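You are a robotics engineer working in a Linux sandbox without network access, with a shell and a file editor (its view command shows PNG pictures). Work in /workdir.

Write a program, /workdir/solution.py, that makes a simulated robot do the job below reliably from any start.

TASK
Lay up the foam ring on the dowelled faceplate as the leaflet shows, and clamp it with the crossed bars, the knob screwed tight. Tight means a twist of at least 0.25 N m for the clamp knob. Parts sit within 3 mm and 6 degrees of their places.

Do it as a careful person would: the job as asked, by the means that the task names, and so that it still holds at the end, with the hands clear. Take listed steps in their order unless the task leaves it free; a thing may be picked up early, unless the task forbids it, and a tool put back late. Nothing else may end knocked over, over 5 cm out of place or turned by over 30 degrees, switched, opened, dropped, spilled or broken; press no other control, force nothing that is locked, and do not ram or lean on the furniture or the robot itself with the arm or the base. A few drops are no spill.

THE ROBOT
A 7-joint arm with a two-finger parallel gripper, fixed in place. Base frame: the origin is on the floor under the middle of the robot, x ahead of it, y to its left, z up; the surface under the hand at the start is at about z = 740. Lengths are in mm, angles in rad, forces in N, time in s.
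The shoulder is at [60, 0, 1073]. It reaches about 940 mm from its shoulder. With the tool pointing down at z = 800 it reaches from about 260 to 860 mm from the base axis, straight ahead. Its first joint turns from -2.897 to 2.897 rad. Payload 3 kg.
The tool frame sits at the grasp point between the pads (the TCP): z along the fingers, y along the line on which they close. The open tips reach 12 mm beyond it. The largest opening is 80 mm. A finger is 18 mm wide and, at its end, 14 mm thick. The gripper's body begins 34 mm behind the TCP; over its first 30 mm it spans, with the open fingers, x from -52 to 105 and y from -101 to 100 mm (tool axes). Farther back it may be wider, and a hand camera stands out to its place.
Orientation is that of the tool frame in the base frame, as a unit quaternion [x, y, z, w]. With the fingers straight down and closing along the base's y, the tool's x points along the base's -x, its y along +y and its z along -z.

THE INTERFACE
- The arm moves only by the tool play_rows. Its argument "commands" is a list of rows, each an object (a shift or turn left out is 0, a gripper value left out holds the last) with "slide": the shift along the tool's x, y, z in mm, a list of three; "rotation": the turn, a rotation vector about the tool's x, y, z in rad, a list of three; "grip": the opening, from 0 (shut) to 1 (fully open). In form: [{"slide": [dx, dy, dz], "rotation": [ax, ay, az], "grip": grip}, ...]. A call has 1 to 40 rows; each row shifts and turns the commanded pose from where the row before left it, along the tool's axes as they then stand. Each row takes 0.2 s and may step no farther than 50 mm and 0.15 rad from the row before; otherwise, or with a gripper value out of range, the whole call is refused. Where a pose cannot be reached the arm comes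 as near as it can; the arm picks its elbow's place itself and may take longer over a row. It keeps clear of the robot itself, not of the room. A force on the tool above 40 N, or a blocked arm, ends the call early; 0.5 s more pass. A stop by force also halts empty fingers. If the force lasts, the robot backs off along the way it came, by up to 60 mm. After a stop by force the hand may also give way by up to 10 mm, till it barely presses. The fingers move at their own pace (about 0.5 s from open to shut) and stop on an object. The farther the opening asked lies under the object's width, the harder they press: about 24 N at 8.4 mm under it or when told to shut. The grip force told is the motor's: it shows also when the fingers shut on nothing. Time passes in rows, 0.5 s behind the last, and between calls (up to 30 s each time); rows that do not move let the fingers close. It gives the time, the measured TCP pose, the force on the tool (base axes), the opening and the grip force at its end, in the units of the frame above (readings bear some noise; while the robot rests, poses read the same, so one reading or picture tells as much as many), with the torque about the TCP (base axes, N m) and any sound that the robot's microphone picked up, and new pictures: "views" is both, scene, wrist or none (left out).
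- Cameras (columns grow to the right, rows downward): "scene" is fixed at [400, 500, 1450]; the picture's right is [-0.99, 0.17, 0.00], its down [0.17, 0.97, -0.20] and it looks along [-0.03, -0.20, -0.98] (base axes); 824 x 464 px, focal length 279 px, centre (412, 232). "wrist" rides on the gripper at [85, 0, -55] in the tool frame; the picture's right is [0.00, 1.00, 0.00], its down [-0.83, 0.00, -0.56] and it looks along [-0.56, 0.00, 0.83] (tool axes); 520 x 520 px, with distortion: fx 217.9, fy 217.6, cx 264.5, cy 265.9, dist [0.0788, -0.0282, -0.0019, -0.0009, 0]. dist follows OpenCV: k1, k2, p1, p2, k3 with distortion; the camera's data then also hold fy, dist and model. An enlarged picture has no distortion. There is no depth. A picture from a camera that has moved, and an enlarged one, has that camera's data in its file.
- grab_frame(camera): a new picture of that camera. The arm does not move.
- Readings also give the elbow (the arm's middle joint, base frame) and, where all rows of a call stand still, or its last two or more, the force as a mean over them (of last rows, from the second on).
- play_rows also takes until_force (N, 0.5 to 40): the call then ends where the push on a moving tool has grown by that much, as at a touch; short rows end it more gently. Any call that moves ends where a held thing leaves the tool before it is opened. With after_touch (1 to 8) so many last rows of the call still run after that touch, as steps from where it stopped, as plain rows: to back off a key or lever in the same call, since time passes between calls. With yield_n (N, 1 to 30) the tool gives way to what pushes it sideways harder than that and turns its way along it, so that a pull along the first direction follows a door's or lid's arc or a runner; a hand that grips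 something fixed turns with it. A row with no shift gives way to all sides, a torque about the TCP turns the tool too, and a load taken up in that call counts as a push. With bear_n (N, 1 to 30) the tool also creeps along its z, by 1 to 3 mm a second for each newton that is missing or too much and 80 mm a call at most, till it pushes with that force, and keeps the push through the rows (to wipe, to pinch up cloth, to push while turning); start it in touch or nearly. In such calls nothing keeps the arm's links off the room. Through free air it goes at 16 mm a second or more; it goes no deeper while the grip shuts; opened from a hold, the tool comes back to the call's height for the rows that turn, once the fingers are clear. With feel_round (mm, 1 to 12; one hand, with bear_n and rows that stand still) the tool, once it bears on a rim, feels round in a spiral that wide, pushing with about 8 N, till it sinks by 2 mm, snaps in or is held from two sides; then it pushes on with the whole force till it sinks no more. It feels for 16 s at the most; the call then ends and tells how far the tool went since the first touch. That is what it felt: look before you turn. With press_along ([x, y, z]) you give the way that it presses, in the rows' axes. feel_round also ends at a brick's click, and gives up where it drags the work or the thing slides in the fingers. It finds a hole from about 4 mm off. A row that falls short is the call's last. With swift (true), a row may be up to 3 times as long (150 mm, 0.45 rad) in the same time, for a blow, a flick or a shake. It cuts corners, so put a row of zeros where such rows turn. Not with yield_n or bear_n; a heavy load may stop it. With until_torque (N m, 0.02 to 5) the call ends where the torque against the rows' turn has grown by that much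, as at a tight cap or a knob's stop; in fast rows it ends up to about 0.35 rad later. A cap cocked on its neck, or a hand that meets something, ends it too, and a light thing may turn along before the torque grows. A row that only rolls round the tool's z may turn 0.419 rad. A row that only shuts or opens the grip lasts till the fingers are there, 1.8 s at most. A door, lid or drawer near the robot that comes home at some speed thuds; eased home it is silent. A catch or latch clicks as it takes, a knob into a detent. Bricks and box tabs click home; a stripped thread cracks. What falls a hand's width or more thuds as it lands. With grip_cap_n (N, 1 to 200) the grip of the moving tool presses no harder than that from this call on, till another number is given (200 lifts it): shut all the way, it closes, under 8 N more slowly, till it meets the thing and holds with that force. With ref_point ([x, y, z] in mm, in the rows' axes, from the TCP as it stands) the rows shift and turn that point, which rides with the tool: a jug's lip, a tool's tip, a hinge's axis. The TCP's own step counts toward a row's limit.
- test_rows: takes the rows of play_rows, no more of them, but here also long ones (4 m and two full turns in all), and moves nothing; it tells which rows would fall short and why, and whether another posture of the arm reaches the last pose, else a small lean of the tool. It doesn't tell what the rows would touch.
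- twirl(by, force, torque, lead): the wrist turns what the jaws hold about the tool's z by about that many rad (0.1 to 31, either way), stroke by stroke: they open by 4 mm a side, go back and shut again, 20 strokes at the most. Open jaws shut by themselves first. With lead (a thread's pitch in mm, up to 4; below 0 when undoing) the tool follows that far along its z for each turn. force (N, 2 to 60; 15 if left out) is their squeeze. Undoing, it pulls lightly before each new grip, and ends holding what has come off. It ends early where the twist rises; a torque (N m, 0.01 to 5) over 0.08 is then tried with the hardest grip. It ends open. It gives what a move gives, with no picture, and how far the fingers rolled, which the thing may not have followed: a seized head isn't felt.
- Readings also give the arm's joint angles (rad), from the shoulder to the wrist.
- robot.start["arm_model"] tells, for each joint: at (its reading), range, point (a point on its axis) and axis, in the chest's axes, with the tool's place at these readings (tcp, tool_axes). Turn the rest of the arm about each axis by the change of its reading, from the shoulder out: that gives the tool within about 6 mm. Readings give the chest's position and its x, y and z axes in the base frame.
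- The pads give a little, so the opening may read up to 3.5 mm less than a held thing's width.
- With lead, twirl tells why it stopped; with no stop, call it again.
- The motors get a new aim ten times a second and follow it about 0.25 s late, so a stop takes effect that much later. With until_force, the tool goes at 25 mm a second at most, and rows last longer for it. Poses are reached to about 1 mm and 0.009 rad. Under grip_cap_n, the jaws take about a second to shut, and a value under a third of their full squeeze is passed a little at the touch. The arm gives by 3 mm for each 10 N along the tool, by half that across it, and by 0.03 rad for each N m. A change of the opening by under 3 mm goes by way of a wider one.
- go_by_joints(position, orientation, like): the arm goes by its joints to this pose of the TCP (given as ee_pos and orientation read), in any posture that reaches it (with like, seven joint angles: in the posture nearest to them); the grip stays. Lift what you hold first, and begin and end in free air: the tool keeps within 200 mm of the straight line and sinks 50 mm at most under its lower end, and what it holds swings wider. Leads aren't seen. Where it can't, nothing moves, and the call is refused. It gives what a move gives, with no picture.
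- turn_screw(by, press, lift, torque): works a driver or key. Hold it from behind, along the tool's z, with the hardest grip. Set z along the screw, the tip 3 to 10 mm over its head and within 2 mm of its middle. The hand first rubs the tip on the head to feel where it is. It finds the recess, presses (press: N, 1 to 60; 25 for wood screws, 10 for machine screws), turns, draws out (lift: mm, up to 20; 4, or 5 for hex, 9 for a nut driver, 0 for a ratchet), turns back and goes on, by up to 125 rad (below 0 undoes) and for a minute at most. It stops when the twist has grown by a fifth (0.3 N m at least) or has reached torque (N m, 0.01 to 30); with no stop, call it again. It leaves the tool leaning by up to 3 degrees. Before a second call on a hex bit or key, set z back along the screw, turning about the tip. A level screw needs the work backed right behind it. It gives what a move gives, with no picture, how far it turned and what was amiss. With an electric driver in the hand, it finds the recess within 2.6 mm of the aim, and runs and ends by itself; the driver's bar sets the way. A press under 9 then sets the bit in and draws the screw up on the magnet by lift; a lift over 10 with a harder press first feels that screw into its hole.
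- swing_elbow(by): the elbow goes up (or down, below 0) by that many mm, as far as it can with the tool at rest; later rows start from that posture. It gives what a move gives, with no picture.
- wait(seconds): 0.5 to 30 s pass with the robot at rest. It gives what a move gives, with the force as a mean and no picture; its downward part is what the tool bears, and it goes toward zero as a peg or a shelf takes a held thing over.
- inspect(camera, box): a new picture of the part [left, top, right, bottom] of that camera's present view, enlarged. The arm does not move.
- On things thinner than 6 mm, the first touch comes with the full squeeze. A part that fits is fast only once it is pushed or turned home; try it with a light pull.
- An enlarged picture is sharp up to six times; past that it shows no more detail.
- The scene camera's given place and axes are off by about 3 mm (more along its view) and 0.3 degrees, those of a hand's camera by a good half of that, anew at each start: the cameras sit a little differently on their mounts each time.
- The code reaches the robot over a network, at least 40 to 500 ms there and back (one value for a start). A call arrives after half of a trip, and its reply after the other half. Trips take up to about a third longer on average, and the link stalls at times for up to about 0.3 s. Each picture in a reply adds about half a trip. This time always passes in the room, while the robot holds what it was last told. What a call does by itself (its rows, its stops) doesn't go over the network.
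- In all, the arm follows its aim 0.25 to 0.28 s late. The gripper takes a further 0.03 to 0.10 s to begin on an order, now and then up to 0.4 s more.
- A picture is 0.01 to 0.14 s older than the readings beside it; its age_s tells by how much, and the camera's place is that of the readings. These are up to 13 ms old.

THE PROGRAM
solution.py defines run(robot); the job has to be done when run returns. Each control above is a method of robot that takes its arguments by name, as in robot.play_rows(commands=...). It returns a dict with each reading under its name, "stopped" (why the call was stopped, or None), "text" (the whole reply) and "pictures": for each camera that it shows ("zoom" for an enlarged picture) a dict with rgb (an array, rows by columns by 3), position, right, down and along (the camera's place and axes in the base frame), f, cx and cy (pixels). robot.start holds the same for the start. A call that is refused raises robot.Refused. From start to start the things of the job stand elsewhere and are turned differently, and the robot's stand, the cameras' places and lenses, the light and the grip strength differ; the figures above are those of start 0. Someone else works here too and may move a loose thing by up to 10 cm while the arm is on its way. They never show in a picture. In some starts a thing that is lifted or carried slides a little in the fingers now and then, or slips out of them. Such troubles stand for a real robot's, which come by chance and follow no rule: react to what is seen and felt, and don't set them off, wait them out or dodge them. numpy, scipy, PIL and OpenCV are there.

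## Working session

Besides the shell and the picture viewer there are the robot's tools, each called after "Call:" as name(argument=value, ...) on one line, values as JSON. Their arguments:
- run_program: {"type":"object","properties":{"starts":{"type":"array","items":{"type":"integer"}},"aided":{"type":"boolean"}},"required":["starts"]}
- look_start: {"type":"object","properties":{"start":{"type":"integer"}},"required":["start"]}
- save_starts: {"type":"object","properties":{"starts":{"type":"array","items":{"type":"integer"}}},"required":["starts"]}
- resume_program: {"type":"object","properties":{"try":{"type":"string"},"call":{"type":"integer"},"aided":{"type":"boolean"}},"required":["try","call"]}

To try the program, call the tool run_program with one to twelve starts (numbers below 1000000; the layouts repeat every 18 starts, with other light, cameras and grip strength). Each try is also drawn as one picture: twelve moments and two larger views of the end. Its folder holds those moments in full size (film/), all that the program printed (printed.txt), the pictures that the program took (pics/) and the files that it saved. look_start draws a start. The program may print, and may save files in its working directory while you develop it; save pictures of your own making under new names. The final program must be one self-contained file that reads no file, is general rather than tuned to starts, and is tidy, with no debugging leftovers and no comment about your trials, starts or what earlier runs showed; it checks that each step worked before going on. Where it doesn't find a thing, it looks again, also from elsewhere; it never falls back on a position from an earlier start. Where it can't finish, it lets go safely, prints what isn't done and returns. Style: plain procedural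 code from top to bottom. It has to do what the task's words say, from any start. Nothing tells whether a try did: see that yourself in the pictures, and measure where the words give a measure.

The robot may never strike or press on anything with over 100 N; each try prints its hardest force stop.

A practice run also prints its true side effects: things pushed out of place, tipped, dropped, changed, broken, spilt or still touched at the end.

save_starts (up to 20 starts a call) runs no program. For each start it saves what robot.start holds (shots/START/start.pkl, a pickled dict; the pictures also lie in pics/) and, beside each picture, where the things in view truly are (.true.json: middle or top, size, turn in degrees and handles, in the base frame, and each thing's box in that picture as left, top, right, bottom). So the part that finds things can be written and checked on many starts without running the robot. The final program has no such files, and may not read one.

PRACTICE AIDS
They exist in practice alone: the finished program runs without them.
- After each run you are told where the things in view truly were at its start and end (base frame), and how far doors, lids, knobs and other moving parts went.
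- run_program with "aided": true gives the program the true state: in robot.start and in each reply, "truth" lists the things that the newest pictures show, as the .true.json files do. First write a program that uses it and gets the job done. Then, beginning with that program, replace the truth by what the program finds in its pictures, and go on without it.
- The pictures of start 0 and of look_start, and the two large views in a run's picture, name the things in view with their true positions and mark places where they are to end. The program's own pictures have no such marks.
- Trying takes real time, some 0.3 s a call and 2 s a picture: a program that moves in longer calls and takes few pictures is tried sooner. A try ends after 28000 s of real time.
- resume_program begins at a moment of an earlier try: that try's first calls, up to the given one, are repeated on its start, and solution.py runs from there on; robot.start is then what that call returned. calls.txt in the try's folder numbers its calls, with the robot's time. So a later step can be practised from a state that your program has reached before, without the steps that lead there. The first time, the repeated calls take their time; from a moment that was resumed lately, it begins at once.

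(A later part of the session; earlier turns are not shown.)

Call:
run_program(starts=[174,175,176,177,178,179,180,181,182,183,184,185])

```text
start 174: the program ran to its end; ended at 816 s after 387 calls; force stops 0; side effects: none; picture: runs/062_start174/film.png
truly, at the start (base frame, mm): green foam segment middle [488.0, -336.0, 752.0], turned -91.0 degrees; green foam segment middle [580.0, -532.0, 752.0], turned -88.0 degrees; green foam segment middle [-47.0, -354.0, 752.0], turned 90.0 degrees; green foam segment middle [136.0, -522.0, 752.0], turned 88.0 degrees; cream foam segment middle [593.0, -353.0, 752.0], turned -96.0 degrees; cream foam segment middle [662.0, -535.0, 752.0], turned -92.0 degrees; cream foam segment middle [129.0, -321.0, 752.0], turned 92.0 degrees; cream foam segment middle [40.0, -535.0, 752.0], turned 89.0 degrees; pink foam segment middle [825.0, -405.0, 752.0], turned -86.0 degrees; pink foam segment middle [496.0, -535.0, 752.0], turned -92.0 degrees; pink foam segment middle [41.0, -345.0, 752.0], turned 91.0 degrees; pink foam segment middle [-51.0, -576.0, 752.0], turned -77.0 degrees; centre prop middle [414.0, -650.0, 777.0], turned 174.0 degrees; plain clamp bar middle [744.0, -471.0, 750.0], turned -88.0 degrees; blue clamp bar middle [-200.0, -404.0, 750.0], turned -164.0 degrees; thick washer middle [397.0, -583.0, 745.0], turned 106.0 degrees
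truly, at the end (base frame, mm): green foam segment middle [256.0, -366.0, 774.0], turned 45.0 degrees; green foam segment middle [255.0, -474.0, 774.0], turned 135.0 degrees; green foam segment middle [365.0, -474.0, 774.0], turned -135.0 degrees; cream foam segment middle [385.0, -420.0, 799.0], turned -90.0 degrees; cream foam segment middle [310.0, -345.0, 799.0], turned 0.0 degrees; cream foam segment middle [310.0, -495.0, 799.0], turned -179.0 degrees; cream foam segment middle [235.0, -420.0, 799.0], turned 90.0 degrees; pink foam segment middle [258.0, -471.0, 824.0], turned 135.0 degrees; pink foam segment middle [361.0, -368.0, 824.0], turned -45.0 degrees; pink foam segment middle [361.0, -471.0, 824.0], turned -135.0 degrees; pink foam segment middle [258.0, -368.0, 824.0], turned 45.0 degrees; centre prop middle [310.0, -420.0, 799.0], turned -49.0 degrees; plain clamp bar middle [311.0, -420.0, 847.0], turned -180.0 degrees; blue clamp bar middle [310.0, -419.0, 847.0], turned 90.0 degrees; thick washer middle [310.0, -419.0, 862.0], turned -29.0 degrees; clamp knob middle [310.0, -420.0, 881.0], turned 65.0 degrees
The ring is laid up and clamped tight.

start 175: the program ran to its end; ended at 825 s after 425 calls; force stops 0; side effects: none; picture: runs/062_start175/film.png
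truly, at the start (base frame, mm): green foam segment middle [172.0, 444.0, 752.0], turned 50.0 degrees; green foam segment middle [247.0, 650.0, 752.0], turned 45.0 degrees; green foam segment middle [622.0, 73.0, 752.0], turned -113.0 degrees; green foam segment middle [574.0, 335.0, 752.0], turned -127.0 degrees; cream foam segment middle [42.0, 505.0, 752.0], turned 129.0 degrees; cream foam segment middle [101.0, 628.0, 752.0], turned 43.0 degrees; cream foam segment middle [439.0, 211.0, 752.0], turned -134.0 degrees; cream foam segment middle [681.0, 289.0, 752.0], turned -133.0 degrees; pink foam segment middle [23.0, 785.0, 752.0], turned 47.0 degrees; pink foam segment middle [310.0, 579.0, 752.0], turned 40.0 degrees; pink foam segment middle [489.0, 127.0, 752.0], turned -138.0 degrees; pink foam segment middle [780.0, 221.0, 752.0], turned 50.0 degrees; centre prop middle [336.0, 744.0, 777.0], turned 87.0 degrees; plain clamp bar middle [67.0, 696.0, 750.0], turned 45.0 degrees; blue clamp bar middle [773.0, 25.0, 750.0], turned -152.0 degrees; thick washer middle [432.0, 539.0, 745.0], turned -174.0 degrees
truly, at the end (base frame, mm): green foam segment middle [284.0, 375.0, 774.0], turned 90.0 degrees; green foam segment middle [360.0, 298.0, 774.0], turned 180.0 degrees; green foam segment middle [361.0, 452.0, 774.0], turned 0.0 degrees; green foam segment middle [438.0, 374.0, 774.0], turned -90.0 degrees; cream foam segment middle [308.0, 322.0, 799.0], turned 135.0 degrees; cream foam segment middle [413.0, 427.0, 799.0], turned -45.0 degrees; cream foam segment middle [413.0, 322.0, 799.0], turned -135.0 degrees; cream foam segment middle [308.0, 428.0, 799.0], turned 45.0 degrees; pink foam segment middle [288.0, 374.0, 824.0], turned 90.0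 degrees; pink foam segment middle [361.0, 302.0, 824.0], turned 180.0 degrees; pink foam segment middle [434.0, 375.0, 824.0], turned -90.0 degrees; pink foam segment middle [360.0, 448.0, 824.0], turned 0.0 degrees; centre prop middle [360.0, 375.0, 799.0], turned 132.0 degrees; plain clamp bar middle [361.0, 374.0, 847.0], turned 135.0 degrees; blue clamp bar middle [361.0, 374.0, 847.0], turned -135.0 degrees; thick washer middle [360.0, 374.0, 862.0], turned 51.0 degrees
Slipped out of the fingers: green
The ring is laid up and clamped tight.

start 176: the program ran to its end; ended at 872 s after 436 calls; force stops 0; side effects: none; picture: runs/062_start176/film.png
truly, at the start (base frame, mm): green foam segment middle [332.0, 441.0, 752.0], turned 8.0 degrees; green foam segment middle [635.0, 586.0, 752.0], turned 14.0 degrees; green foam segment middle [372.0, -192.0, 752.0], turned 172.0 degrees; green foam segment middle [523.0, 77.0, 752.0], turned -179.0 degrees; cream foam segment middle [349.0, 541.0, 752.0], turned 2.0 degrees; cream foam segment middle [442.0, 790.0, 752.0], turned 11.0 degrees; cream foam segment middle [346.0, 71.0, 752.0], turned -167.0 degrees; cream foam segment middle [535.0, -10.0, 752.0], turned 179.0 degrees; pink foam segment middle [346.0, 625.0, 752.0], turned 4.0 degrees; pink foam segment middle [545.0, 476.0, 752.0], turned -9.0 degrees; pink foam segment middle [357.0, -31.0, 752.0], turned -172.0 degrees; pink foam segment middle [598.0, -104.0, 752.0], turned 169.0 degrees; centre prop middle [674.0, 1.0, 777.0], turned 117.0 degrees; plain clamp bar middle [474.0, 694.0, 750.0], turned -1.0 degrees; blue clamp bar middle [598.0, -241.0, 750.0], turned -148.0 degrees; thick washer middle [602.0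, 201.0, 745.0], turned -126.0 degrees
truly, at the end (base frame, mm): green foam segment middle [365.0, 205.0, 774.0], turned 135.0 degrees; green foam segment middle [365.0, 315.0, 774.0], turned 45.0 degrees; green foam segment middle [475.0, 314.0, 774.0], turned -45.0 degrees; green foam segment middle [474.0, 206.0, 774.0], turned -135.0 degrees; cream foam segment middle [420.0, 336.0, 799.0], turned 0.0 degrees; cream foam segment middle [420.0, 185.0, 799.0], turned 180.0 degrees; cream foam segment middle [495.0, 260.0, 799.0], turned -90.0 degrees; cream foam segment middle [345.0, 260.0, 799.0], turned 90.0 degrees; pink foam segment middle [368.0, 312.0, 824.0], turned 45.0 degrees; pink foam segment middle [368.0, 208.0, 824.0], turned 135.0 degrees; pink foam segment middle [471.0, 209.0, 824.0], turned -135.0 degrees; pink foam segment middle [472.0, 312.0, 824.0], turned -45.0 degrees; centre prop middle [419.0, 260.0, 799.0], turned 163.0 degrees; plain clamp bar middle [420.0, 259.0, 847.0], turned -90.0 degrees; blue clamp bar middle [420.0, 259.0, 847.0], turned 180.0 degrees; thick washer middle [420.0, 260.0, 862.0], turned -171.0 degrees
Slipped out of the fingers: plain
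Slipped out of the fingers: blue
The ring is laid up and clamped tight.

start 177: the program ran to its end; ended at 768 s after 412 calls; force stops 0; side effects: none; picture: runs/062_start177/film.png
truly, at the start (base frame, mm): green foam segment middle [326.0, 438.0, 752.0], turned 3.0 degrees; green foam segment middle [544.0, 527.0, 752.0], turned -4.0 degrees; green foam segment middle [377.0, -173.0, 752.0], turned 85.0 degrees; green foam segment middle [536.0, 84.0, 752.0], turned -178.0 degrees; cream foam segment middle [356.0, 539.0, 752.0], turned 4.0 degrees; cream foam segment middle [597.0, 631.0, 752.0], turned -17.0 degrees; cream foam segment middle [359.0, 79.0, 752.0], turned 169.0 degrees; cream foam segment middle [537.0, -19.0, 752.0], turned 179.0 degrees; pink foam segment middle [333.0, 631.0, 752.0], turned 3.0 degrees; pink foam segment middle [520.0, 443.0, 752.0], turned 1.0 degrees; pink foam segment middle [325.0, -22.0, 752.0], turned 175.0 degrees; pink foam segment middle [591.0, -104.0, 752.0], turned -172.0 degrees; centre prop middle [586.0, 349.0, 777.0], turned -179.0 degrees; plain clamp bar middle [393.0, 702.0, 750.0], turned -179.0 degrees; blue clamp bar middle [485.0, -257.0, 750.0], turned 67.0 degrees; thick washer middle [616.0, 291.0, 745.0], turned -129.0 degrees
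truly, at the end (base frame, mm): green foam segment middle [366.0, 206.0, 774.0], turned 135.0 degrees; green foam segment middle [474.0, 314.0, 774.0], turned -45.0 degrees; green foam segment middle [366.0, 315.0, 774.0], turned 45.0 degrees; green foam segment middle [475.0, 205.0, 774.0], turned -135.0 degrees; cream foam segment middle [420.0, 335.0, 799.0], turned 0.0 degrees; cream foam segment middle [495.0, 260.0, 799.0], turned -90.0 degrees; cream foam segment middle [420.0, 185.0, 799.0], turned 180.0 degrees; cream foam segment middle [345.0, 259.0, 799.0], turned 90.0 degrees; pink foam segment middle [369.0, 311.0, 824.0], turned 45.0 degrees; pink foam segment middle [368.0, 208.0, 824.0], turned 135.0 degrees; pink foam segment middle [472.0, 208.0, 824.0], turned -135.0 degrees; pink foam segment middle [472.0, 311.0, 824.0], turned -45.0 degrees; centre prop middle [420.0, 260.0, 799.0], turned -86.0 degrees; plain clamp bar middle [420.0, 259.0, 847.0], turned 90.0 degrees; blue clamp bar middle [420.0, 260.0, 847.0], turned 0.0 degrees; thick washer middle [420.0, 260.0, 862.0], turned 96.0 degrees
The ring is laid up and clamped tight.

start 178: the program ran to its end; ended at 1321 s after 587 calls; force stops 0; side effects: none; picture: runs/062_start178/film.png
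truly, at the start (base frame, mm): green foam segment middle [615.0, 151.0, 752.0], turned -47.0 degrees; green foam segment middle [814.0, 67.0, 752.0], turned -44.0 degrees; green foam segment middle [246.0, -245.0, 752.0], turned 134.0 degrees; green foam segment middle [505.0, -258.0, 752.0], turned 138.0 degrees; cream foam segment middle [693.0, 198.0, 752.0], turned -43.0 degrees; cream foam segment middle [886.0, 125.0, 752.0], turned -45.0 degrees; cream foam segment middle [385.0, -129.0, 752.0], turned 145.0 degrees; cream foam segment middle [427.0, -309.0, 752.0], turned 131.0 degrees; pink foam segment middle [745.0, 258.0, 752.0], turned -47.0 degrees; pink foam segment middle [778.0, -22.0, 752.0], turned -52.0 degrees; pink foam segment middle [313.0, -182.0, 752.0], turned 136.0 degrees; pink foam segment middle [397.0, -458.0, 752.0], turned 113.0 degrees; centre prop middle [724.0, -97.0, 777.0], turned -138.0 degrees; plain clamp bar middle [902.0, 244.0, 750.0], turned -64.0 degrees; blue clamp bar middle [163.0, -350.0, 750.0], turned -90.0 degrees; thick washer middle [636.0, -176.0, 745.0], turned 134.0 degrees
truly, at the end (base frame, mm): green foam segment middle [475.0, -42.0, 774.0], turned 90.0 degrees; green foam segment middle [551.0, 35.0, 774.0], turned 0.0 degrees; green foam segment middle [551.0, -119.0, 774.0], turned -180.0 degrees; green foam segment middle [628.0, -42.0, 774.0], turned -90.0 degrees; cream foam segment middle [604.0, -96.0, 799.0], turned -135.0 degrees; cream foam segment middle [499.0, 11.0, 799.0], turned 45.0 degrees; cream foam segment middle [604.0, 11.0, 799.0], turned -45.0 degrees; cream foam segment middle [498.0, -96.0, 799.0], turned 134.0 degrees; pink foam segment middle [552.0, 31.0, 824.0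], turned 0.0 degrees; pink foam segment middle [625.0, -42.0, 824.0], turned -90.0 degrees; pink foam segment middle [478.0, -42.0, 824.0], turned 90.0 degrees; pink foam segment middle [552.0, -115.0, 824.0], turned -180.0 degrees; centre prop middle [552.0, -42.0, 799.0], turned -147.0 degrees; plain clamp bar middle [551.0, -43.0, 847.0], turned -135.0 degrees; blue clamp bar middle [551.0, -42.0, 847.0], turned 135.0 degrees; thick washer middle [552.0, -42.0, 862.0], turned 49.0 degrees
Slipped out of the fingers: prop
Did not go on and is put back: green
Slipped out of the fingers: pink
Slipped out of the fingers: pink
Slipped out of the fingers: washer
The ring is laid up and clamped tight.

start 179: the program ran to its end; ended at 829 s after 435 calls; force stops 0; side effects: none; picture: runs/062_start179/film.png
truly, at the start (base frame, mm): green foam segment middle [251.0, 367.0, 752.0], turned 46.0 degrees; green foam segment middle [321.0, 578.0, 752.0], turned 43.0 degrees; green foam segment middle [691.0, 4.0, 752.0], turned -150.0 degrees; green foam segment middle [647.0, 251.0, 752.0], turned -136.0 degrees; cream foam segment middle [191.0, 445.0, 752.0], turned 47.0 degrees; cream foam segment middle [282.0, 725.0, 752.0], turned 152.0 degrees; cream foam segment middle [513.0, 134.0, 752.0], turned -141.0 degrees; cream foam segment middle [704.0, 188.0, 752.0], turned -134.0 degrees; pink foam segment middle [134.0, 509.0, 752.0], turned 49.0 degrees; pink foam segment middle [401.0, 507.0, 752.0], turned 44.0 degrees; pink foam segment middle [571.0, 65.0, 752.0], turned -134.0 degrees; pink foam segment middle [800.0, 144.0, 752.0], turned -148.0 degrees; centre prop middle [577.0, 454.0, 777.0], turned -36.0 degrees; plain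 clamp bar middle [63.0, 661.0, 750.0], turned -66.0 degrees; blue clamp bar middle [804.0, -30.0, 750.0], turned 38.0 degrees; thick washer middle [405.0, 676.0, 745.0], turned -148.0 degrees
truly, at the end (base frame, mm): green foam segment middle [355.0, 304.0, 774.0], turned 90.0 degrees; green foam segment middle [431.0, 381.0, 774.0], turned 0.0 degrees; green foam segment middle [432.0, 227.0, 774.0], turned -180.0 degrees; green foam segment middle [509.0, 304.0, 774.0], turned -90.0 degrees; cream foam segment middle [379.0, 357.0, 799.0], turned 45.0 degrees; cream foam segment middle [379.0, 251.0, 799.0], turned 135.0 degrees; cream foam segment middle [484.0, 251.0, 799.0], turned -135.0 degrees; cream foam segment middle [485.0, 357.0, 799.0], turned -45.0 degrees; pink foam segment middle [358.0, 304.0, 824.0], turned 90.0 degrees; pink foam segment middle [432.0, 377.0, 824.0], turned 0.0 degrees; pink foam segment middle [505.0, 304.0, 824.0], turned -90.0 degrees; pink foam segment middle [431.0, 230.0, 824.0], turned 180.0 degrees; centre prop middle [431.0, 303.0, 799.0], turned 54.0 degrees; plain clamp bar middle [431.0, 303.0, 847.0], turned -45.0 degrees; blue clamp bar middle [430.0, 304.0, 847.0], turned 45.0 degrees; thick washer middle [431.0, 303.0, 862.0], turned -58.0 degrees
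Did not go on and is put back: knob
The ring is laid up and clamped tight.

start 180: the program ran to its end; ended at 929 s after 443 calls; force stops 0; side effects: none; picture: runs/062_start180/film.png
truly, at the start (base frame, mm): green foam segment middle [352.0, 443.0, 752.0], turned 0.0 degrees; green foam segment middle [553.0, 540.0, 752.0], turned -1.0 degrees; green foam segment middle [310.0, -194.0, 752.0], turned 85.0 degrees; green foam segment middle [538.0, 75.0, 752.0], turned -179.0 degrees; cream foam segment middle [350.0, 530.0, 752.0], turned 2.0 degrees; cream foam segment middle [559.0, 643.0, 752.0], turned -13.0 degrees; cream foam segment middle [361.0, 90.0, 752.0], turned 179.0 degrees; cream foam segment middle [535.0, -10.0, 752.0], turned 179.0 degrees; pink foam segment middle [367.0, 639.0, 752.0], turned -17.0 degrees; pink foam segment middle [530.0, 436.0, 752.0], turned 3.0 degrees; pink foam segment middle [369.0, -9.0, 752.0], turned 176.0 degrees; pink foam segment middle [449.0, -88.0, 752.0], turned 178.0 degrees; centre prop middle [673.0, 355.0, 777.0], turned -169.0 degrees; plain clamp bar middle [414.0, 787.0, 750.0], turned -176.0 degrees; blue clamp bar middle [573.0, -245.0, 750.0], turned -82.0 degrees; thick washer middle [584.0, 148.0, 745.0], turned -115.0 degrees
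truly, at the end (base frame, mm): green foam segment middle [366.0, 205.0, 774.0], turned 135.0 degrees; green foam segment middle [475.0, 315.0, 774.0], turned -45.0 degrees; green foam segment middle [365.0, 315.0, 774.0], turned 45.0 degrees; green foam segment middle [475.0, 205.0, 774.0], turned -135.0 degrees; cream foam segment middle [420.0, 185.0, 799.0], turned 180.0 degrees; cream foam segment middle [345.0, 260.0, 799.0], turned 89.0 degrees; cream foam segment middle [420.0, 336.0, 799.0], turned 0.0 degrees; cream foam segment middle [495.0, 260.0, 799.0], turned -90.0 degrees; pink foam segment middle [472.0, 312.0, 824.0], turned -45.0 degrees; pink foam segment middle [368.0, 312.0, 824.0], turned 45.0 degrees; pink foam segment middle [368.0, 208.0, 824.0], turned 135.0 degrees; pink foam segment middle [472.0, 208.0, 824.0], turned -135.0 degrees; plain clamp bar middle [420.0, 259.0, 847.0], turned 90.0 degrees; blue clamp bar middle [420.0, 260.0, 847.0], turned 180.0 degrees; thick washer middle [420.0, 259.0, 862.0], turned -162.0 degrees; clamp knob middle [420.0, 260.0, 881.0], turned -45.0 degrees
The ring is laid up and clamped tight.

start 181: the program ran to its end; ended at 742 s after 387 calls; force stops 0; side effects: none; picture: runs/062_start181/film.png
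truly, at the start (base frame, mm): green foam segment middle [172.0, 521.0, 752.0], turned 57.0 degrees; green foam segment middle [265.0, 745.0, 752.0], turned 41.0 degrees; green foam segment middle [573.0, 154.0, 752.0], turned -138.0 degrees; green foam segment middle [581.0, 400.0, 752.0], turned -136.0 degrees; cream foam segment middle [120.0, 608.0, 752.0], turned 44.0 degrees; cream foam segment middle [149.0, 790.0, 752.0], turned -112.0 degrees; cream foam segment middle [445.0, 279.0, 752.0], turned -144.0 degrees; cream foam segment middle [684.0, 342.0, 752.0], turned 74.0 degrees; pink foam segment middle [27.0, 639.0, 752.0], turned 50.0 degrees; pink foam segment middle [323.0, 658.0, 752.0], turned 48.0 degrees; pink foam segment middle [495.0, 198.0, 752.0], turned -135.0 degrees; pink foam segment middle [797.0, 113.0, 752.0], turned 43.0 degrees; centre prop middle [494.0, 631.0, 777.0], turned 64.0 degrees; plain clamp bar middle [-75.0, 762.0, 750.0], turned -71.0 degrees; blue clamp bar middle [682.0, 152.0, 750.0], turned 45.0 degrees; thick washer middle [449.0, 581.0, 745.0], turned -96.0 degrees
truly, at the end (base frame, mm): green foam segment middle [283.0, 445.0, 774.0], turned 90.0 degrees; green foam segment middle [361.0, 523.0, 774.0], turned 0.0 degrees; green foam segment middle [437.0, 445.0, 774.0], turned -90.0 degrees; green foam segment middle [361.0, 368.0, 774.0], turned -180.0 degrees; cream foam segment middle [414.0, 391.0, 799.0], turned -135.0 degrees; cream foam segment middle [308.0, 499.0, 799.0], turned 45.0 degrees; cream foam segment middle [308.0, 393.0, 799.0], turned 135.0 degrees; cream foam segment middle [414.0, 498.0, 799.0], turned -45.0 degrees; pink foam segment middle [287.0, 446.0, 824.0], turned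 90.0 degrees; pink foam segment middle [360.0, 519.0, 824.0], turned 0.0 degrees; pink foam segment middle [434.0, 445.0, 824.0], turned -90.0 degrees; pink foam segment middle [361.0, 372.0, 824.0], turned 180.0 degrees; plain clamp bar middle [361.0, 445.0, 847.0], turned -45.0 degrees; blue clamp bar middle [361.0, 446.0, 847.0], turned 45.0 degrees; thick washer middle [361.0, 445.0, 862.0], turned 128.0 degrees; clamp knob middle [361.0, 445.0, 881.0], turned 92.0 degrees
The ring is laid up and clamped tight.

start 182: the program ran to its end; ended at 880 s after 444 calls; force stops 0; side effects: none; picture: runs/062_start182/film.png
truly, at the start (base frame, mm): green foam segment middle [598.0, 43.0, 752.0], turned -47.0 degrees; green foam segment middle [800.0, -58.0, 752.0], turned -46.0 degrees; green foam segment middle [235.0, -383.0, 752.0], turned 134.0 degrees; green foam segment middle [454.0, -353.0, 752.0], turned 134.0 degrees; cream foam segment middle [655.0, 124.0, 752.0], turned -44.0 degrees; cream foam segment middle [846.0, 30.0, 752.0], turned 140.0 degrees; cream foam segment middle [340.0, -221.0, 752.0], turned 132.0 degrees; cream foam segment middle [397.0, -418.0, 752.0], turned 135.0 degrees; pink foam segment middle [884.0, 257.0, 752.0], turned 140.0 degrees; pink foam segment middle [729.0, -125.0, 752.0], turned -47.0 degrees; pink foam segment middle [277.0, -288.0, 752.0], turned 136.0 degrees; pink foam segment middle [341.0, -620.0, 752.0], turned 19.0 degrees; centre prop middle [671.0, -286.0, 777.0], turned -141.0 degrees; plain clamp bar middle [842.0, 139.0, 750.0], turned -44.0 degrees; blue clamp bar middle [111.0, -474.0, 750.0], turned 95.0 degrees; thick washer middle [486.0, -531.0, 745.0], turned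 17.0 degrees
truly, at the end (base frame, mm): green foam segment middle [439.0, -148.0, 774.0], turned 90.0 degrees; green foam segment middle [593.0, -149.0, 774.0], turned -90.0 degrees; green foam segment middle [516.0, -225.0, 774.0], turned 180.0 degrees; green foam segment middle [516.0, -71.0, 774.0], turned -1.0 degrees; cream foam segment middle [570.0, -95.0, 799.0], turned -45.0 degrees; cream foam segment middle [463.0, -95.0, 799.0], turned 45.0 degrees; cream foam segment middle [569.0, -201.0, 799.0], turned -135.0 degrees; cream foam segment middle [464.0, -201.0, 799.0], turned 135.0 degrees; pink foam segment middle [589.0, -148.0, 824.0], turned -90.0 degrees; pink foam segment middle [516.0, -75.0, 824.0], turned 0.0 degrees; pink foam segment middle [516.0, -221.0, 824.0], turned -180.0 degrees; pink foam segment middle [443.0, -148.0, 824.0], turned 90.0 degrees; centre prop middle [516.0, -149.0, 799.0], turned -140.0 degrees; plain clamp bar middle [515.0, -149.0, 847.0], turned -135.0 degrees; blue clamp bar middle [516.0, -148.0, 847.0], turned -45.0 degrees; thick washer middle [516.0, -148.0, 862.0], turned 18.0 degrees
The ring is laid up and clamped tight.

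start 183: the program ran to its end; ended at 892 s after 426 calls; force stops 0; side effects: none; picture: runs/062_start183/film.png
truly, at the start (base frame, mm): green foam segment middle [295.0, 503.0, 752.0], turned -2.0 degrees; green foam segment middle [480.0, 577.0, 752.0], turned 1.0 degrees; green foam segment middle [393.0, -212.0, 752.0], turned 155.0 degrees; green foam segment middle [519.0, 126.0, 752.0], turned 178.0 degrees; cream foam segment middle [292.0, 618.0, 752.0], turned -19.0 degrees; cream foam segment middle [485.0, 662.0, 752.0], turned -2.0 degrees; cream foam segment middle [315.0, 136.0, 752.0], turned -174.0 degrees; cream foam segment middle [525.0, 35.0, 752.0], turned 0.0 degrees; pink foam segment middle [343.0, 819.0, 752.0], turned 2.0 degrees; pink foam segment middle [496.0, 487.0, 752.0], turned -5.0 degrees; pink foam segment middle [308.0, 17.0, 752.0], turned 158.0 degrees; pink foam segment middle [537.0, -50.0, 752.0], turned -174.0 degrees; centre prop middle [605.0, 492.0, 777.0], turned -3.0 degrees; plain clamp bar middle [473.0, 727.0, 750.0], turned -1.0 degrees; blue clamp bar middle [336.0, -113.0, 750.0], turned 0.0 degrees; thick washer middle [575.0, 381.0, 745.0], turned -171.0 degrees
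truly, at the end (base frame, mm): green foam segment middle [425.0, 256.0, 774.0], turned -135.0 degrees; green foam segment middle [315.0, 365.0, 774.0], turned 45.0 degrees; green foam segment middle [425.0, 364.0, 774.0], turned -45.0 degrees; green foam segment middle [316.0, 255.0, 774.0], turned 135.0 degrees; cream foam segment middle [370.0, 385.0, 799.0], turned 0.0 degrees; cream foam segment middle [296.0, 310.0, 799.0], turned 90.0 degrees; cream foam segment middle [445.0, 310.0, 799.0], turned -90.0 degrees; cream foam segment middle [370.0, 235.0, 799.0], turned 180.0 degrees; pink foam segment middle [318.0, 361.0, 824.0], turned 45.0 degrees; pink foam segment middle [318.0, 258.0, 824.0], turned 135.0 degrees; pink foam segment middle [422.0, 258.0, 824.0], turned -135.0 degrees; pink foam segment middle [422.0, 361.0, 824.0], turned -45.0 degrees; centre prop middle [370.0, 309.0, 799.0], turned 87.0 degrees; plain clamp bar middle [370.0, 310.0, 847.0], turned -90.0 degrees; blue clamp bar middle [369.0, 310.0, 847.0], turned 0.0 degrees; thick washer middle [370.0, 310.0, 862.0], turned -81.0 degrees
The ring is laid up and clamped tight.

start 184: the program ran to its end; ended at 1101 s after 470 calls; force stops 0; side effects: none; picture: runs/062_start184/film.png
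truly, at the start (base frame, mm): green foam segment middle [399.0, 451.0, 752.0], turned -3.0 degrees; green foam segment middle [650.0, 545.0, 752.0], turned 13.0 degrees; green foam segment middle [400.0, -94.0, 752.0], turned -179.0 degrees; green foam segment middle [590.0, 42.0, 752.0], turned 178.0 degrees; cream foam segment middle [417.0, 538.0, 752.0], turned 0.0 degrees; cream foam segment middle [656.0, 651.0, 752.0], turned -4.0 degrees; cream foam segment middle [392.0, 83.0, 752.0], turned 178.0 degrees; cream foam segment middle [589.0, -41.0, 752.0], turned 178.0 degrees; pink foam segment middle [455.0, 636.0, 752.0], turned 5.0 degrees; pink foam segment middle [585.0, 433.0, 752.0], turned 3.0 degrees; pink foam segment middle [415.0, -13.0, 752.0], turned -177.0 degrees; pink foam segment middle [595.0, -172.0, 752.0], turned -95.0 degrees; centre prop middle [661.0, 237.0, 777.0], turned -92.0 degrees; plain clamp bar middle [421.0, 726.0, 750.0], turned -166.0 degrees; blue clamp bar middle [425.0, -240.0, 750.0], turned 75.0 degrees; thick washer middle [712.0, 93.0, 745.0], turned -18.0 degrees
truly, at the end (base frame, mm): green foam segment middle [525.0, 205.0, 774.0], turned -135.0 degrees; green foam segment middle [415.0, 315.0, 774.0], turned 45.0 degrees; green foam segment middle [524.0, 314.0, 774.0], turned -45.0 degrees; green foam segment middle [415.0, 205.0, 774.0], turned 135.0 degrees; cream foam segment middle [470.0, 335.0, 799.0], turned 0.0 degrees; cream foam segment middle [545.0, 260.0, 799.0], turned -90.0 degrees; cream foam segment middle [394.0, 260.0, 799.0], turned 90.0 degrees; cream foam segment middle [470.0, 184.0, 799.0], turned -180.0 degrees; pink foam segment middle [418.0, 208.0, 824.0], turned 135.0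 degrees; pink foam segment middle [418.0, 312.0, 824.0], turned 45.0 degrees; pink foam segment middle [521.0, 208.0, 824.0], turned -135.0 degrees; pink foam segment middle [522.0, 312.0, 824.0], turned -45.0 degrees; centre prop middle [470.0, 259.0, 799.0], turned -45.0 degrees; plain clamp bar middle [470.0, 260.0, 847.0], turned 90.0 degrees; blue clamp bar middle [470.0, 261.0, 847.0], turned 0.0 degrees; thick washer middle [469.0, 260.0, 862.0], turned 73.0 degrees
The ring is laid up and clamped tight.

start 185: the program ran to its end; ended at 777 s after 405 calls; force stops 1, the hardest at 40 N; side effects: none; picture: runs/062_start185/film.png
truly, at the start (base frame, mm): green foam segment middle [413.0, 376.0, 752.0], turned 0.0 degrees; green foam segment middle [594.0, 497.0, 752.0], turned 0.0 degrees; green foam segment middle [479.0, -168.0, 752.0], turned 15.0 degrees; green foam segment middle [591.0, 24.0, 752.0], turned 180.0 degrees; cream foam segment middle [402.0, 491.0, 752.0], turned -174.0 degrees; cream foam segment middle [653.0, 588.0, 752.0], turned 6.0 degrees; cream foam segment middle [395.0, 29.0, 752.0], turned 179.0 degrees; cream foam segment middle [588.0, -65.0, 752.0], turned 177.0 degrees; pink foam segment middle [460.0, 727.0, 752.0], turned -161.0 degrees; pink foam segment middle [582.0, 401.0, 752.0], turned -3.0 degrees; pink foam segment middle [415.0, -59.0, 752.0], turned 175.0 degrees; pink foam segment middle [755.0, -73.0, 752.0], turned 17.0 degrees; centre prop middle [703.0, 213.0, 777.0], turned 162.0 degrees; plain clamp bar middle [419.0, 633.0, 750.0], turned 4.0 degrees; blue clamp bar middle [528.0, -285.0, 750.0], turned 163.0 degrees; thick washer middle [711.0, 105.0, 745.0],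 turned -112.0 degrees
truly, at the end (base frame, mm): green foam segment middle [416.0, 264.0, 774.0], turned 45.0 degrees; green foam segment middle [524.0, 156.0, 774.0], turned -135.0 degrees; green foam segment middle [415.0, 156.0, 774.0], turned 134.0 degrees; green foam segment middle [524.0, 265.0, 774.0], turned -45.0 degrees; cream foam segment middle [394.0, 210.0, 799.0], turned 90.0 degrees; cream foam segment middle [470.0, 135.0, 799.0], turned 179.0 degrees; cream foam segment middle [545.0, 210.0, 799.0], turned -90.0 degrees; cream foam segment middle [470.0, 284.0, 799.0], turned 0.0 degrees; pink foam segment middle [418.0, 262.0, 824.0], turned 45.0 degrees; pink foam segment middle [522.0, 262.0, 824.0], turned -45.0 degrees; pink foam segment middle [522.0, 158.0, 824.0], turned -135.0 degrees; pink foam segment middle [419.0, 158.0, 824.0], turned 135.0 degrees; centre prop middle [469.0, 211.0, 799.0], turned -109.0 degrees; plain clamp bar middle [470.0, 209.0, 847.0], turned 90.0 degrees; blue clamp bar middle [471.0, 210.0, 847.0], turned 180.0 degrees; thick washer middle [469.0, 210.0, 862.0], turned -23.0 degrees
The ring is laid up and clamped tight.
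```

```bash
cd /workdir; cp solution.py final_v4.py; ls runs/062_start185 | head; grep -n -i -E "force|stop" runs/062_start185/calls.txt | grep -v until_force | head; head -c 1500 runs/062_start185/calls.txt; ls runs/062_start185/film
```

```text
calls.txt
film
film.png
pics
printed.txt
solution.py
1 0.1 s grab_frame
2 3.6 s play_rows
3 3.7 s inspect
4 7.7 s play_rows
5 7.8 s inspect
6 11.1 s play_rows
7 11.2 s inspect
8 14.6 s play_rows
9 14.7 s inspect
10 17.9 s play_rows
11 18.0 s inspect
12 20.7 s play_rows
13 20.9 s inspect
14 24.2 s play_rows
15 24.3 s inspect
16 30.9 s play_rows
17 31.1 s inspect
18 36.0 s play_rows
19 36.1 s inspect
20 42.9 s play_rows
21 45.0 s wait
22 45.1 s inspect
23 51.0 s play_rows
24 53.1 s wait
25 53.2 s inspect
26 55.0 s play_rows
27 57.0 s play_rows
28 58.1 s play_rows
29 59.1 s play_rows
30 59.3 s inspect
31 60.8 s play_rows
32 65.0 s play_rows
33 65.1 s inspect
34 67.0 s play_rows
35 68.0 s play_rows
36 68.9 s play_rows
37 70.9 s play_rows
38 79.5 s play_rows
39 81.3 s play_rows
40 82.3 s play_rows
41 83.4 s play_rows
42 84.6 s play_rows
43 84.8 s inspect
44 85.7 s play_rows
45 89.9 s play_rows
46 90.1 s inspect
47 91.9 s play_rows
48 93.9 s play_rows
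49 95.3 s play_rows
50 96.9 s play_rows
51 97.0 s inspect
52 98.5 s play_rows
53 101.7 s play_rows
54 101.8 s inspect
55 103.2 s play_rows
56 104.2 s play_rows
57 105.0 s play_rows
58 105.9 s play_rows
59 106.7 s play_rows
60 107.5 s play_rows
61 108.3 s play_rows
62 109.1 s play_rows
63 111.0 s play_rows
64 113.3 s play_rows
65 114.3 s play_rows
66 115.3 s play_rows
67 116.5 s play_rows
68 116.6 s inspect
69 117.6 s play_rows
70 123.6 s play_rows
71 123.7 s inspect
72 125.6 s play_rows
73 127.6 s play_rows
74 128.7 s play_rows
75 130.2 s play_rows
76 130.3 s inspect
77 131.8 s play_row00_0s.png
01_21s.png
02_65s.png
03_90s.png
04_113s.png
05_164s.png
06_212s.png
07_309s.png
08_389s.png
09_480s.png
10_728s.png
11_777s.png
```

View /workdir/runs/062_start185/film.png

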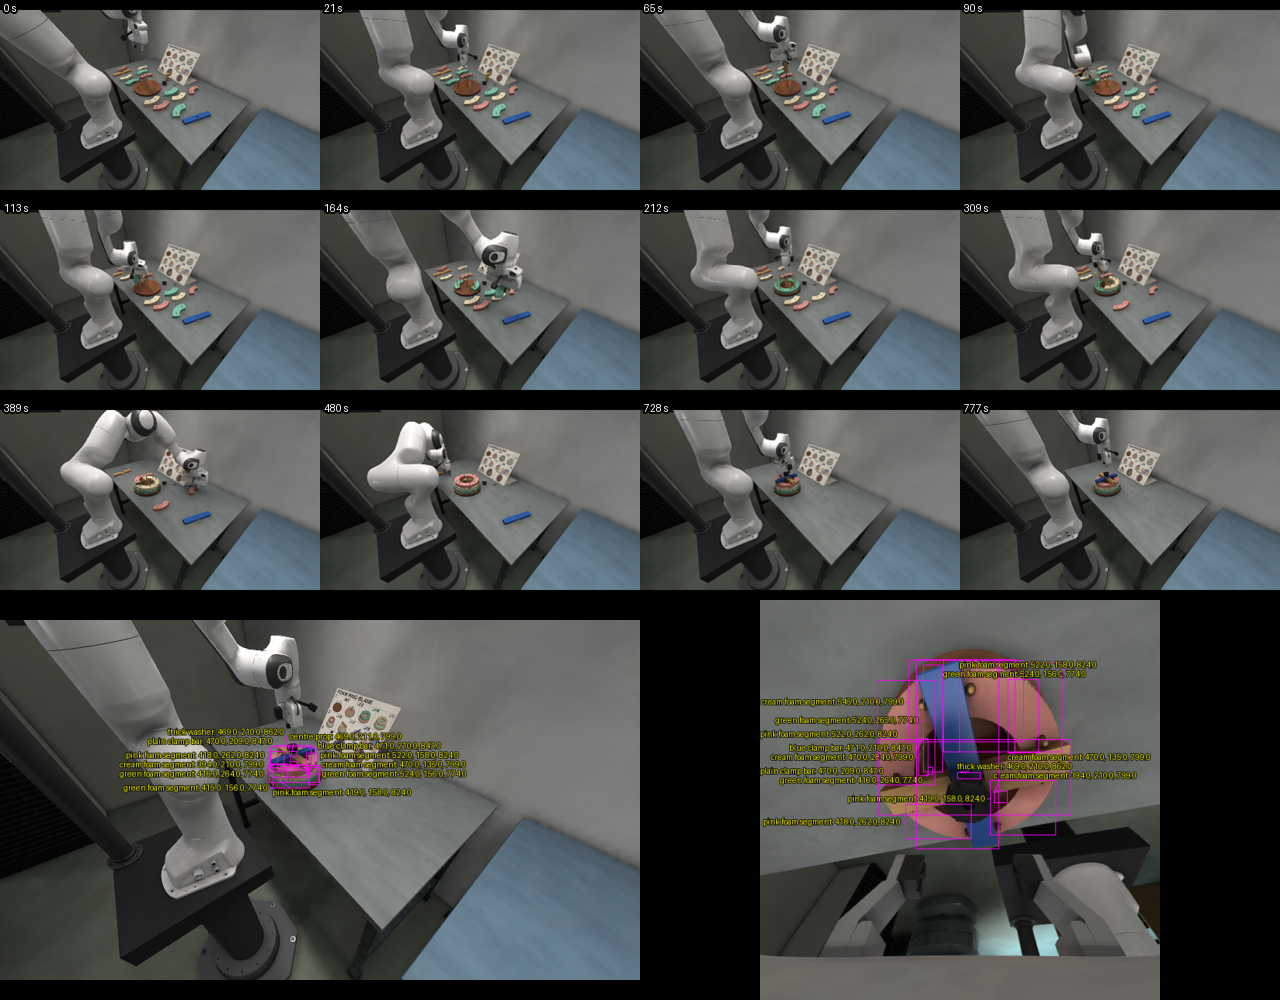

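```bash
cd /workdir && grep -v -E "play_rows$|inspect$" runs/062_start185/calls.txt; tail -50 runs/062_start185/calls.txt | tr '\n' ';'; cat src/debug.py | head -80; cat mkdrop.sh
```

```text
1 0.1 s grab_frame
21 45.0 s wait
24 53.1 s wait
398 664.1 s twirl
399 727.9 s twirl
400 772.8 s twirl
356 541.2 s play_rows;357 542.5 s play_rows;358 543.5 s play_rows;359 544.7 s play_rows;360 544.9 s inspect;361 548.2 s play_rows;362 548.3 s inspect;363 550.0 s play_rows;364 552.0 s play_rows;365 553.3 s play_rows;366 554.8 s play_rows;367 554.9 s inspect;368 556.4 s play_rows;369 560.6 s play_rows;370 560.8 s inspect;371 562.7 s play_rows;372 563.7 s play_rows;373 564.5 s play_rows;374 565.4 s play_rows;375 566.2 s play_rows;376 567.8 s play_rows;377 570.6 s play_rows;378 571.6 s play_rows;379 572.6 s play_rows;380 573.9 s play_rows;381 574.0 s inspect;382 579.1 s play_rows;383 579.3 s inspect;384 581.0 s play_rows;385 583.0 s play_rows;386 584.0 s play_rows;387 585.0 s play_rows;388 585.1 s inspect;389 586.7 s play_rows;390 591.0 s play_rows;391 591.1 s inspect;392 593.2 s play_rows;393 594.2 s play_rows;394 595.0 s play_rows;395 597.0 s play_rows;396 597.9 s play_rows;397 598.0 s inspect;398 664.1 s twirl;399 727.9 s twirl;400 772.8 s twirl;401 774.0 s play_rows;402 775.0 s play_rows;403 776.3 s play_rows;404 776.4 s inspect;405 777.3 s play_rows;

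# ---- development hooks
import pickle as _pickle, time as _time, sys as _sys, copy as _copy
np.set_printoptions(precision=2, suppress=True, linewidth=200)
_views, _log, _calls = [], [], [0]
def _say(*a):
    _log.append('%4d %6.1f ' % (_calls[0], job['reading']['t']) + ' '.join(str(x) for x in a))
def _state():
    s = {k: job[k] for k in job if k not in ('robot', 'reading', 'parts')}
    s['parts'] = [{k: p[k] for k in p if k != 'view'} for p in job['parts']]
    return _copy.deepcopy(s)
_make_view = make_view
def make_view(picture, on_hand):
    view = _make_view(picture, on_hand)
    view['n'] = len(_views)
    _views.append(dict(picture=dict(picture), on_hand=on_hand, reading={k: job['reading'][k] for k in ('t', 'ee_pos', 'orientation', 'opening')},
                       job=_state(), call=_calls[0], fits=[], by=_sys._getframe(2).f_code.co_name))
    _views[-1]['picture']['rgb'] = cv2.imencode('.png', picture['rgb'])[1]
    _say('VIEW', view['n'], _views[-1]['by'])
    return view
_fit_shape = fit_shape
def fit_shape(view, kind, guess, *a, **k):
    where, met = _fit_shape(view, kind, guess, *a, **k)
    by = _sys._getframe(1).f_code.co_name
    if by == 'fit_lying':
        by = _sys._getframe(2).f_code.co_name
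    if by not in ('find_parts', 'tilted_guesses', 'fallen_fits', 'fit_plate', 'follow_plate', 'seen_on_pins', 'reach_knob', '<listcomp>', '<genexpr>') and not (by == 'fit_held' and len(a[1]) < 5):
        _views[view['n']]['fits'].append((kind, guess, where, met))
        d = inverse(guess @ pose(own_middle(kind))) @ where @ pose(own_middle(kind))
        _say('  fit', by, kind, 'met %.2f' % met, d[:3, 3], np.degrees(turn_of(d)), 'at', middle(kind, where))
    return where, met
def _wrap(name, show):
    f = globals()[name]
    def g(*a, **k):
        r = f(*a, **k)
        t = show(r, *a, **k)
        if t is not None:
            _say(name, t)
        return r
    globals()[name] = g
def _err(target):
    t = tool_now()
    return 'z %.1f err %s rot %s F %s' % (t[2, 3], t[:3, 3] - target[:3, 3], 1000 * turn_of(t @ inverse(target)), job['reading']['force'])
_wrap('creep', lambda r, target, *a: '%s %s' % (r, _err(target)))
_wrap('follow', lambda r, path, *a, **k: None if r or 'changed by as much' in str(job['reading']['stopped']) else 'SHORT %s | %s' % (_err(path[-1]), str(job['reading']['stopped'])[:50]))
_wrap('set_grip', lambda r, o: '%.1f -> %.1f' % (o, r))
_wrap('pick', lambda r, part, grasp: '%s %s lean %.2f turn %.2f r %.0f' % (part['kind'], r is not None, lean_of(grasp), wrist_turn(part['pose'] @ grasp), polar((part['pose'] @ grasp)[:3, 3])[0]))
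_wrap('slide', lambda r, part, shift, tool: '%s %s lean %.2f' % (part['kind'], shift, lean_of(tool)))
_wrap('do_step', lambda r, kind: '%s %s ==========' % (kind, r))
_wrap('update_parts', lambda r, *a: 'missing %s n %d' % (missing_kinds(), len(job['parts'])))
_wrap('calibrate', lambda r, *a: 'met %.2f plate %s yaw %.2f mount %s %s' % (r, job['plate'][:3, 3], np.degrees(yaw_of(job['plate'])), job['mount'][:3, 3], 1000 * turn_of(job['mount'])))
_wrap('lower_onto_pins', lambda r, kind, tool, o, n: '%s %s nudge %.1f depth %.1f %s' % (r, kind, n, tool[2, 3] + entry_height(kind) - tool_now()[2, 3], _err(tool)))
def _held(r, view, kind, held):
    if r is None: return 'NONE'
    _views[view['n']]['held'] = (kind, held, r)
    d = r @ inverse(held)
    if apart(kind, r, held) > 3:
        _views[view['n']]['fits'] = [(kind, None, tool_now() @ r, 0)]
        return 'SLID %s shift %s turn %s met %.2f' % (kind, d[:3, 3], np.degrees(turn_of(d)), edges_met(dict(view, solids=[]), kind, tool_now() @ r))
_wrap('fit_held', _held)
_wrap('is_seated', lambda r, *a: None if r else 'NOT SEATED')
_wrap('seen_on_seat', lambda r, *a: None if r else 'UNSEEN')
_wrap('seen_on_pins', lambda r, *a: 'FELL %s' % r)
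_wrap('stand_up', lambda r, part: 'STAND UP tilt %.2f %s' % (tilt_of(part['kind'], part['pose']), r) if is_toppled(part['kind'], part['pose']) else None)
_wrap('tip_over', lambda r, part: 'TIP %s' % r)
_wrap('turn_over', lambda r, part: 'TURN OVER %s' % r)
_wrap('plan_moving', lambda r, *a: 'MOVING %s' % (r is not None))
_wrap('first_hold', lambda r, *a: 'misjudged %s' % job['misjudged'])
_wrap('find_parts', lambda r, view, kind, c, h, fallen: 'FALLEN %s %s' % (kind, [(middle(kind, w), round(float(tilt_of(kind, w)), 2), round(float(edges_met(view, kind, w)), 2)) for w in r]) if fallen and not _views[view['n']]['fits'].extend((kind, w, w, 0) for w in r) else None)
_wrap('pull_outward', lambda r, kind, where, along, aside, p: 'PULL %s z %.0f aside %.2f' % (r, where[2, 3], aside))
_wrap('drag_outward', lambda r, where, aside, p: 'DRAG aside %.2f' % aside)
_wrap('settle', lambda r, *a: 'SETTLE %s' % r)
_wrap('stands_on_stud', lambda r, held: 'STUD %s' % r)
_wrap('put_back', lambda r, *a: 'PUT BACK')
_wrap('look_closely', lambda r, p: None if r else 'GONE ' + p['kind'])
_wrap('plate_in_place', lambda r, p: None if r else 'PLATE GONE')
_untwist = untwist
def untwist(lowest):
    before = job['reading']['joint angles']
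sh /workdir/mk.sh; sed -i "s/^_DROP, _STOP = .*/_DROP, _STOP = $1, $2/" /workdir/solution.py; grep -n "^_DROP, " /workdir/solution.py
```

```bash
cd /workdir && sed -n 80,156p src/debug.py; awk '{d=$2-p; p=$2; printf "%s:%.1f%s ", $1, d, ($4=="inspect"?"I":"")} END{print ""}' runs/062_start185/calls.txt | fold -w 4000
```

```text
    before = job['reading']['joint angles']
    _untwist(lowest)
    _say('UNTWIST', bool(job['carried']), before, '->', job['reading']['joint angles'], job['reading']['stopped'])
_states = []
_do_step = do_step
def do_step(kind):
    _states.append((_calls[0], kind, _state()))
    return _do_step(kind)
_DROP, _STOP = [], 99
_go_to = go_to
def go_to(target, hanging=15.0, opening=None):
    if job.get('carried') and _DROP and _DROP[0][0] == job['carried'][0]['kind'] and _sys._getframe(1).f_code.co_name == 'bring_onto_pins':
        share = _DROP.pop(0)[1]
        top = at_height(job['aim'], travel_height(hanging))
        follow([top])
        if share:
            path = level_path(job['aim'], at_height(target, top[2, 3]))
            follow(path[:max(1, int(share * len(path)))])
        set_grip(70)
        job['robot'].wait(seconds=1); _say('DROPPED at', tool_now()[:3, 3])
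        return False
    return _go_to(target, hanging, opening)
_steps_left = steps_left
_do_step2 = do_step
def do_step(kind):
    return len(job['placed']) < _STOP and _do_step2(kind)
_RESUME = None
if _RESUME:
    def look_round():
        _calls[0], _, state = _pickle.loads(_RESUME)
        job.update(state)
        for p in job['parts']: p.setdefault('seen_from', p['pose'][:3, 3] + 300 * UP)
        return True
class _Robot:
    def __init__(self, robot):
        self._r, self.start, self.Refused = robot, robot.start, robot.Refused
    def __getattr__(self, name):
        def call(**k):
            r = getattr(self._r, name)(**k)
            _calls[0] += 1
            if 'feel_round' in k:
                _say('FEEL', repr(r['text']))
            if name == 'wait':
                _say('WAIT', job['reading']['ee_pos'], r['ee_pos'], job['reading']['joint angles'], r['joint angles'])
            if name == 'twirl':
                _say(name, k, {x: r[x] for x in r if x in ('ee_pos', 'force', 'ft_torque', 'opening', 'stopped', 'heard', 'strokes', 'fingers rolled')}, '')
            elif r.get('heard'):
                _say('HEARD', r['heard'])
            return r
        return call
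_run = run
def run(robot):
    t0 = _time.process_time()
    try:
        _run(_Robot(robot))
    finally:
        _pickle.dump(_views, open('views.pkl', 'wb'))
        _pickle.dump(_states, open('states.pkl', 'wb'))
        open('log.txt', 'w').write('\n'.join(_log) + '\n')
        print('cpu', round(_time.process_time() - t0), 'views', len(_views), 'placed', len(job['placed']))
_FIRST = None
if _FIRST:
    _look_round = look_round
    def look_round():
        r = _look_round()
        STEPS.remove(_FIRST); STEPS.insert(0, _FIRST)
        return r
    class _Done(Exception): pass
    _bring = bring_onto_pins
    def bring_onto_pins(kind, held, seat):
        if not _DROP:
            print('recovered all', kind, lean_of(held)); put_back(*job['carried']); raise _Done()
        return _bring(kind, held, seat)
    _run2 = run
    def run(robot):
        try: _run2(robot)
        except _Done: pass
1:0.1 2:3.5 3:0.1I 4:4.0 5:0.1I 6:3.3 7:0.1I 8:3.4 9:0.1I 10:3.2 11:0.1I 12:2.7 13:0.2I 14:3.3 15:0.1I 16:6.6 17:0.2I 18:4.9 19:0.1I 20:6.8 21:2.1 22:0.1I 23:5.9 24:2.1 25:0.1I 26:1.8 27:2.0 28:1.1 29:1.0 30:0.2I 31:1.5 32:4.2 33:0.1I 34:1.9 35:1.0 36:0.9 37:2.0 38:8.6 39:1.8 40:1.0 41:1.1 42:1.2 43:0.2I 44:0.9 45:4.2 46:0.2I 47:1.8 48:2.0 49:1.4 50:1.6 51:0.1I 52:1.5 53:3.2 54:0.1I 55:1.4 56:1.0 57:0.8 58:0.9 59:0.8 60:0.8 61:0.8 62:0.8 63:1.9 64:2.3 65:1.0 66:1.0 67:1.2 68:0.1I 69:1.0 70:6.0 71:0.1I 72:1.9 73:2.0 74:1.1 75:1.5 76:0.1I 77:1.5 78:5.6 79:0.2I 80:1.3 81:1.0 82:0.8 83:0.8 84:0.9 85:0.8 86:0.8 87:1.9 88:2.0 89:1.0 90:1.1 91:1.2 92:0.1I 93:0.9 94:3.8 95:0.2I 96:1.9 97:2.0 98:1.2 99:1.5 100:0.2I 101:1.5 102:5.0 103:0.1I 104:1.4 105:1.0 106:0.8 107:2.1 108:2.2 109:1.0 110:1.1 111:1.2 112:0.1I 113:0.9 114:3.4 115:0.1I 116:1.9 117:2.0 118:1.1 119:1.5 120:0.1I 121:1.5 122:8.0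 123:0.2I 124:1.3 125:1.0 126:0.8 127:1.9 128:2.2 129:1.0 130:1.2 131:1.2 132:0.1I 133:1.0 134:4.2 135:0.1I 136:1.3 137:2.9 138:0.1I 139:9.2 140:0.1I 141:1.9 142:2.1 143:1.2 144:1.5 145:0.1I 146:1.5 147:4.3 148:0.1I 149:1.3 150:1.0 151:0.8 152:0.8 153:0.8 154:1.9 155:2.2 156:1.0 157:1.1 158:1.2 159:0.1I 160:1.0 161:4.6 162:0.1I 163:1.9 164:2.0 165:1.2 166:1.6 167:0.1I 168:1.5 169:6.8 170:0.1I 171:1.4 172:1.0 173:0.8 174:0.8 175:1.9 176:2.2 177:1.0 178:1.1 179:1.3 180:0.2I 181:1.0 182:3.2 183:0.1I 184:1.7 185:2.1 186:1.0 187:1.5 188:0.1I 189:1.5 190:6.8 191:0.1I 192:1.4 193:1.0 194:0.8 195:0.8 196:0.8 197:0.9 198:1.8 199:2.3 200:1.0 201:1.0 202:1.4 203:0.1I 204:0.9 205:3.2 206:0.1I 207:2.0 208:2.0 209:1.0 210:1.5 211:0.1I 212:1.6 213:4.4 214:0.1I 215:1.3 216:1.1 217:0.8 218:0.8 219:1.9 220:2.2 221:1.0 222:1.0 223:1.2 224:0.2I 225:0.9 226:5.0 227:0.2I 228:1.9 229:2.0 230:1.0 231:1.0 232:0.2I 233:1.6 234:6.0 235:0.2I 236:1.3 237:1.0 238:0.8 239:0.9 240:0.8 241:0.8 242:0.8 243:1.7 244:2.2 245:1.8 246:1.0 247:1.2 248:0.1I 249:1.0 250:4.6 251:0.1I 252:1.8 253:2.0 254:1.1 255:1.5 256:0.1I 257:1.5 258:5.0 259:0.1I 260:1.4 261:1.0 262:0.8 263:0.8 264:1.9 265:2.2 266:1.3 267:1.0 268:1.2 269:0.2I 270:0.9 271:6.2 272:0.2I 273:1.9 274:2.0 275:1.2 276:1.5 277:0.1I 278:1.5 279:3.1 280:0.1I 281:1.3 282:1.0 283:0.9 284:0.8 285:0.8 286:1.8 287:2.3 288:1.0 289:1.0 290:1.2 291:0.2I 292:0.9 293:3.4 294:0.1I 295:1.9 296:2.1 297:1.2 298:1.5 299:0.2I 300:1.5 301:2.8 302:0.1I 303:1.3 304:1.1 305:0.8 306:1.8 307:2.3 308:1.0 309:1.0 310:1.2 311:0.1I 312:1.0 313:4.0 314:0.1I 315:2.0 316:2.0 317:1.0 318:1.1 319:0.1I 320:1.5 321:4.2 322:0.1I 323:2.0 324:1.0 325:0.9 326:0.8 327:0.9 328:1.8 329:4.9 330:1.1 331:1.4 332:1.3 333:1.0 334:1.2 335:0.2I 336:5.1 337:0.1I 338:1.8 339:2.3 340:1.2 341:1.5 342:0.2I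 343:1.5 344:4.4 345:0.1I 346:1.9 347:1.1 348:0.8 349:0.8 350:0.8 351:1.9 352:2.0 353:1.0 354:2.6 355:1.0 356:2.1 357:1.3 358:1.0 359:1.2 360:0.2I 361:3.3 362:0.1I 363:1.7 364:2.0 365:1.3 366:1.5 367:0.1I 368:1.5 369:4.2 370:0.2I 371:1.9 372:1.0 373:0.8 374:0.9 375:0.8 376:1.6 377:2.8 378:1.0 379:1.0 380:1.3 381:0.1I 382:5.1 383:0.2I 384:1.7 385:2.0 386:1.0 387:1.0 388:0.1I 389:1.6 390:4.3 391:0.1I 392:2.1 393:1.0 394:0.8 395:2.0 396:0.9 397:0.1I 398:66.1 399:63.8 400:44.9 401:1.2 402:1.0 403:1.3 404:0.1I 405:0.9 
```

```bash
cd /workdir && cat > solution.py <<'E'
def run(robot):
    print(robot.start['text'][:900])
E
```

```text
(no output)
```

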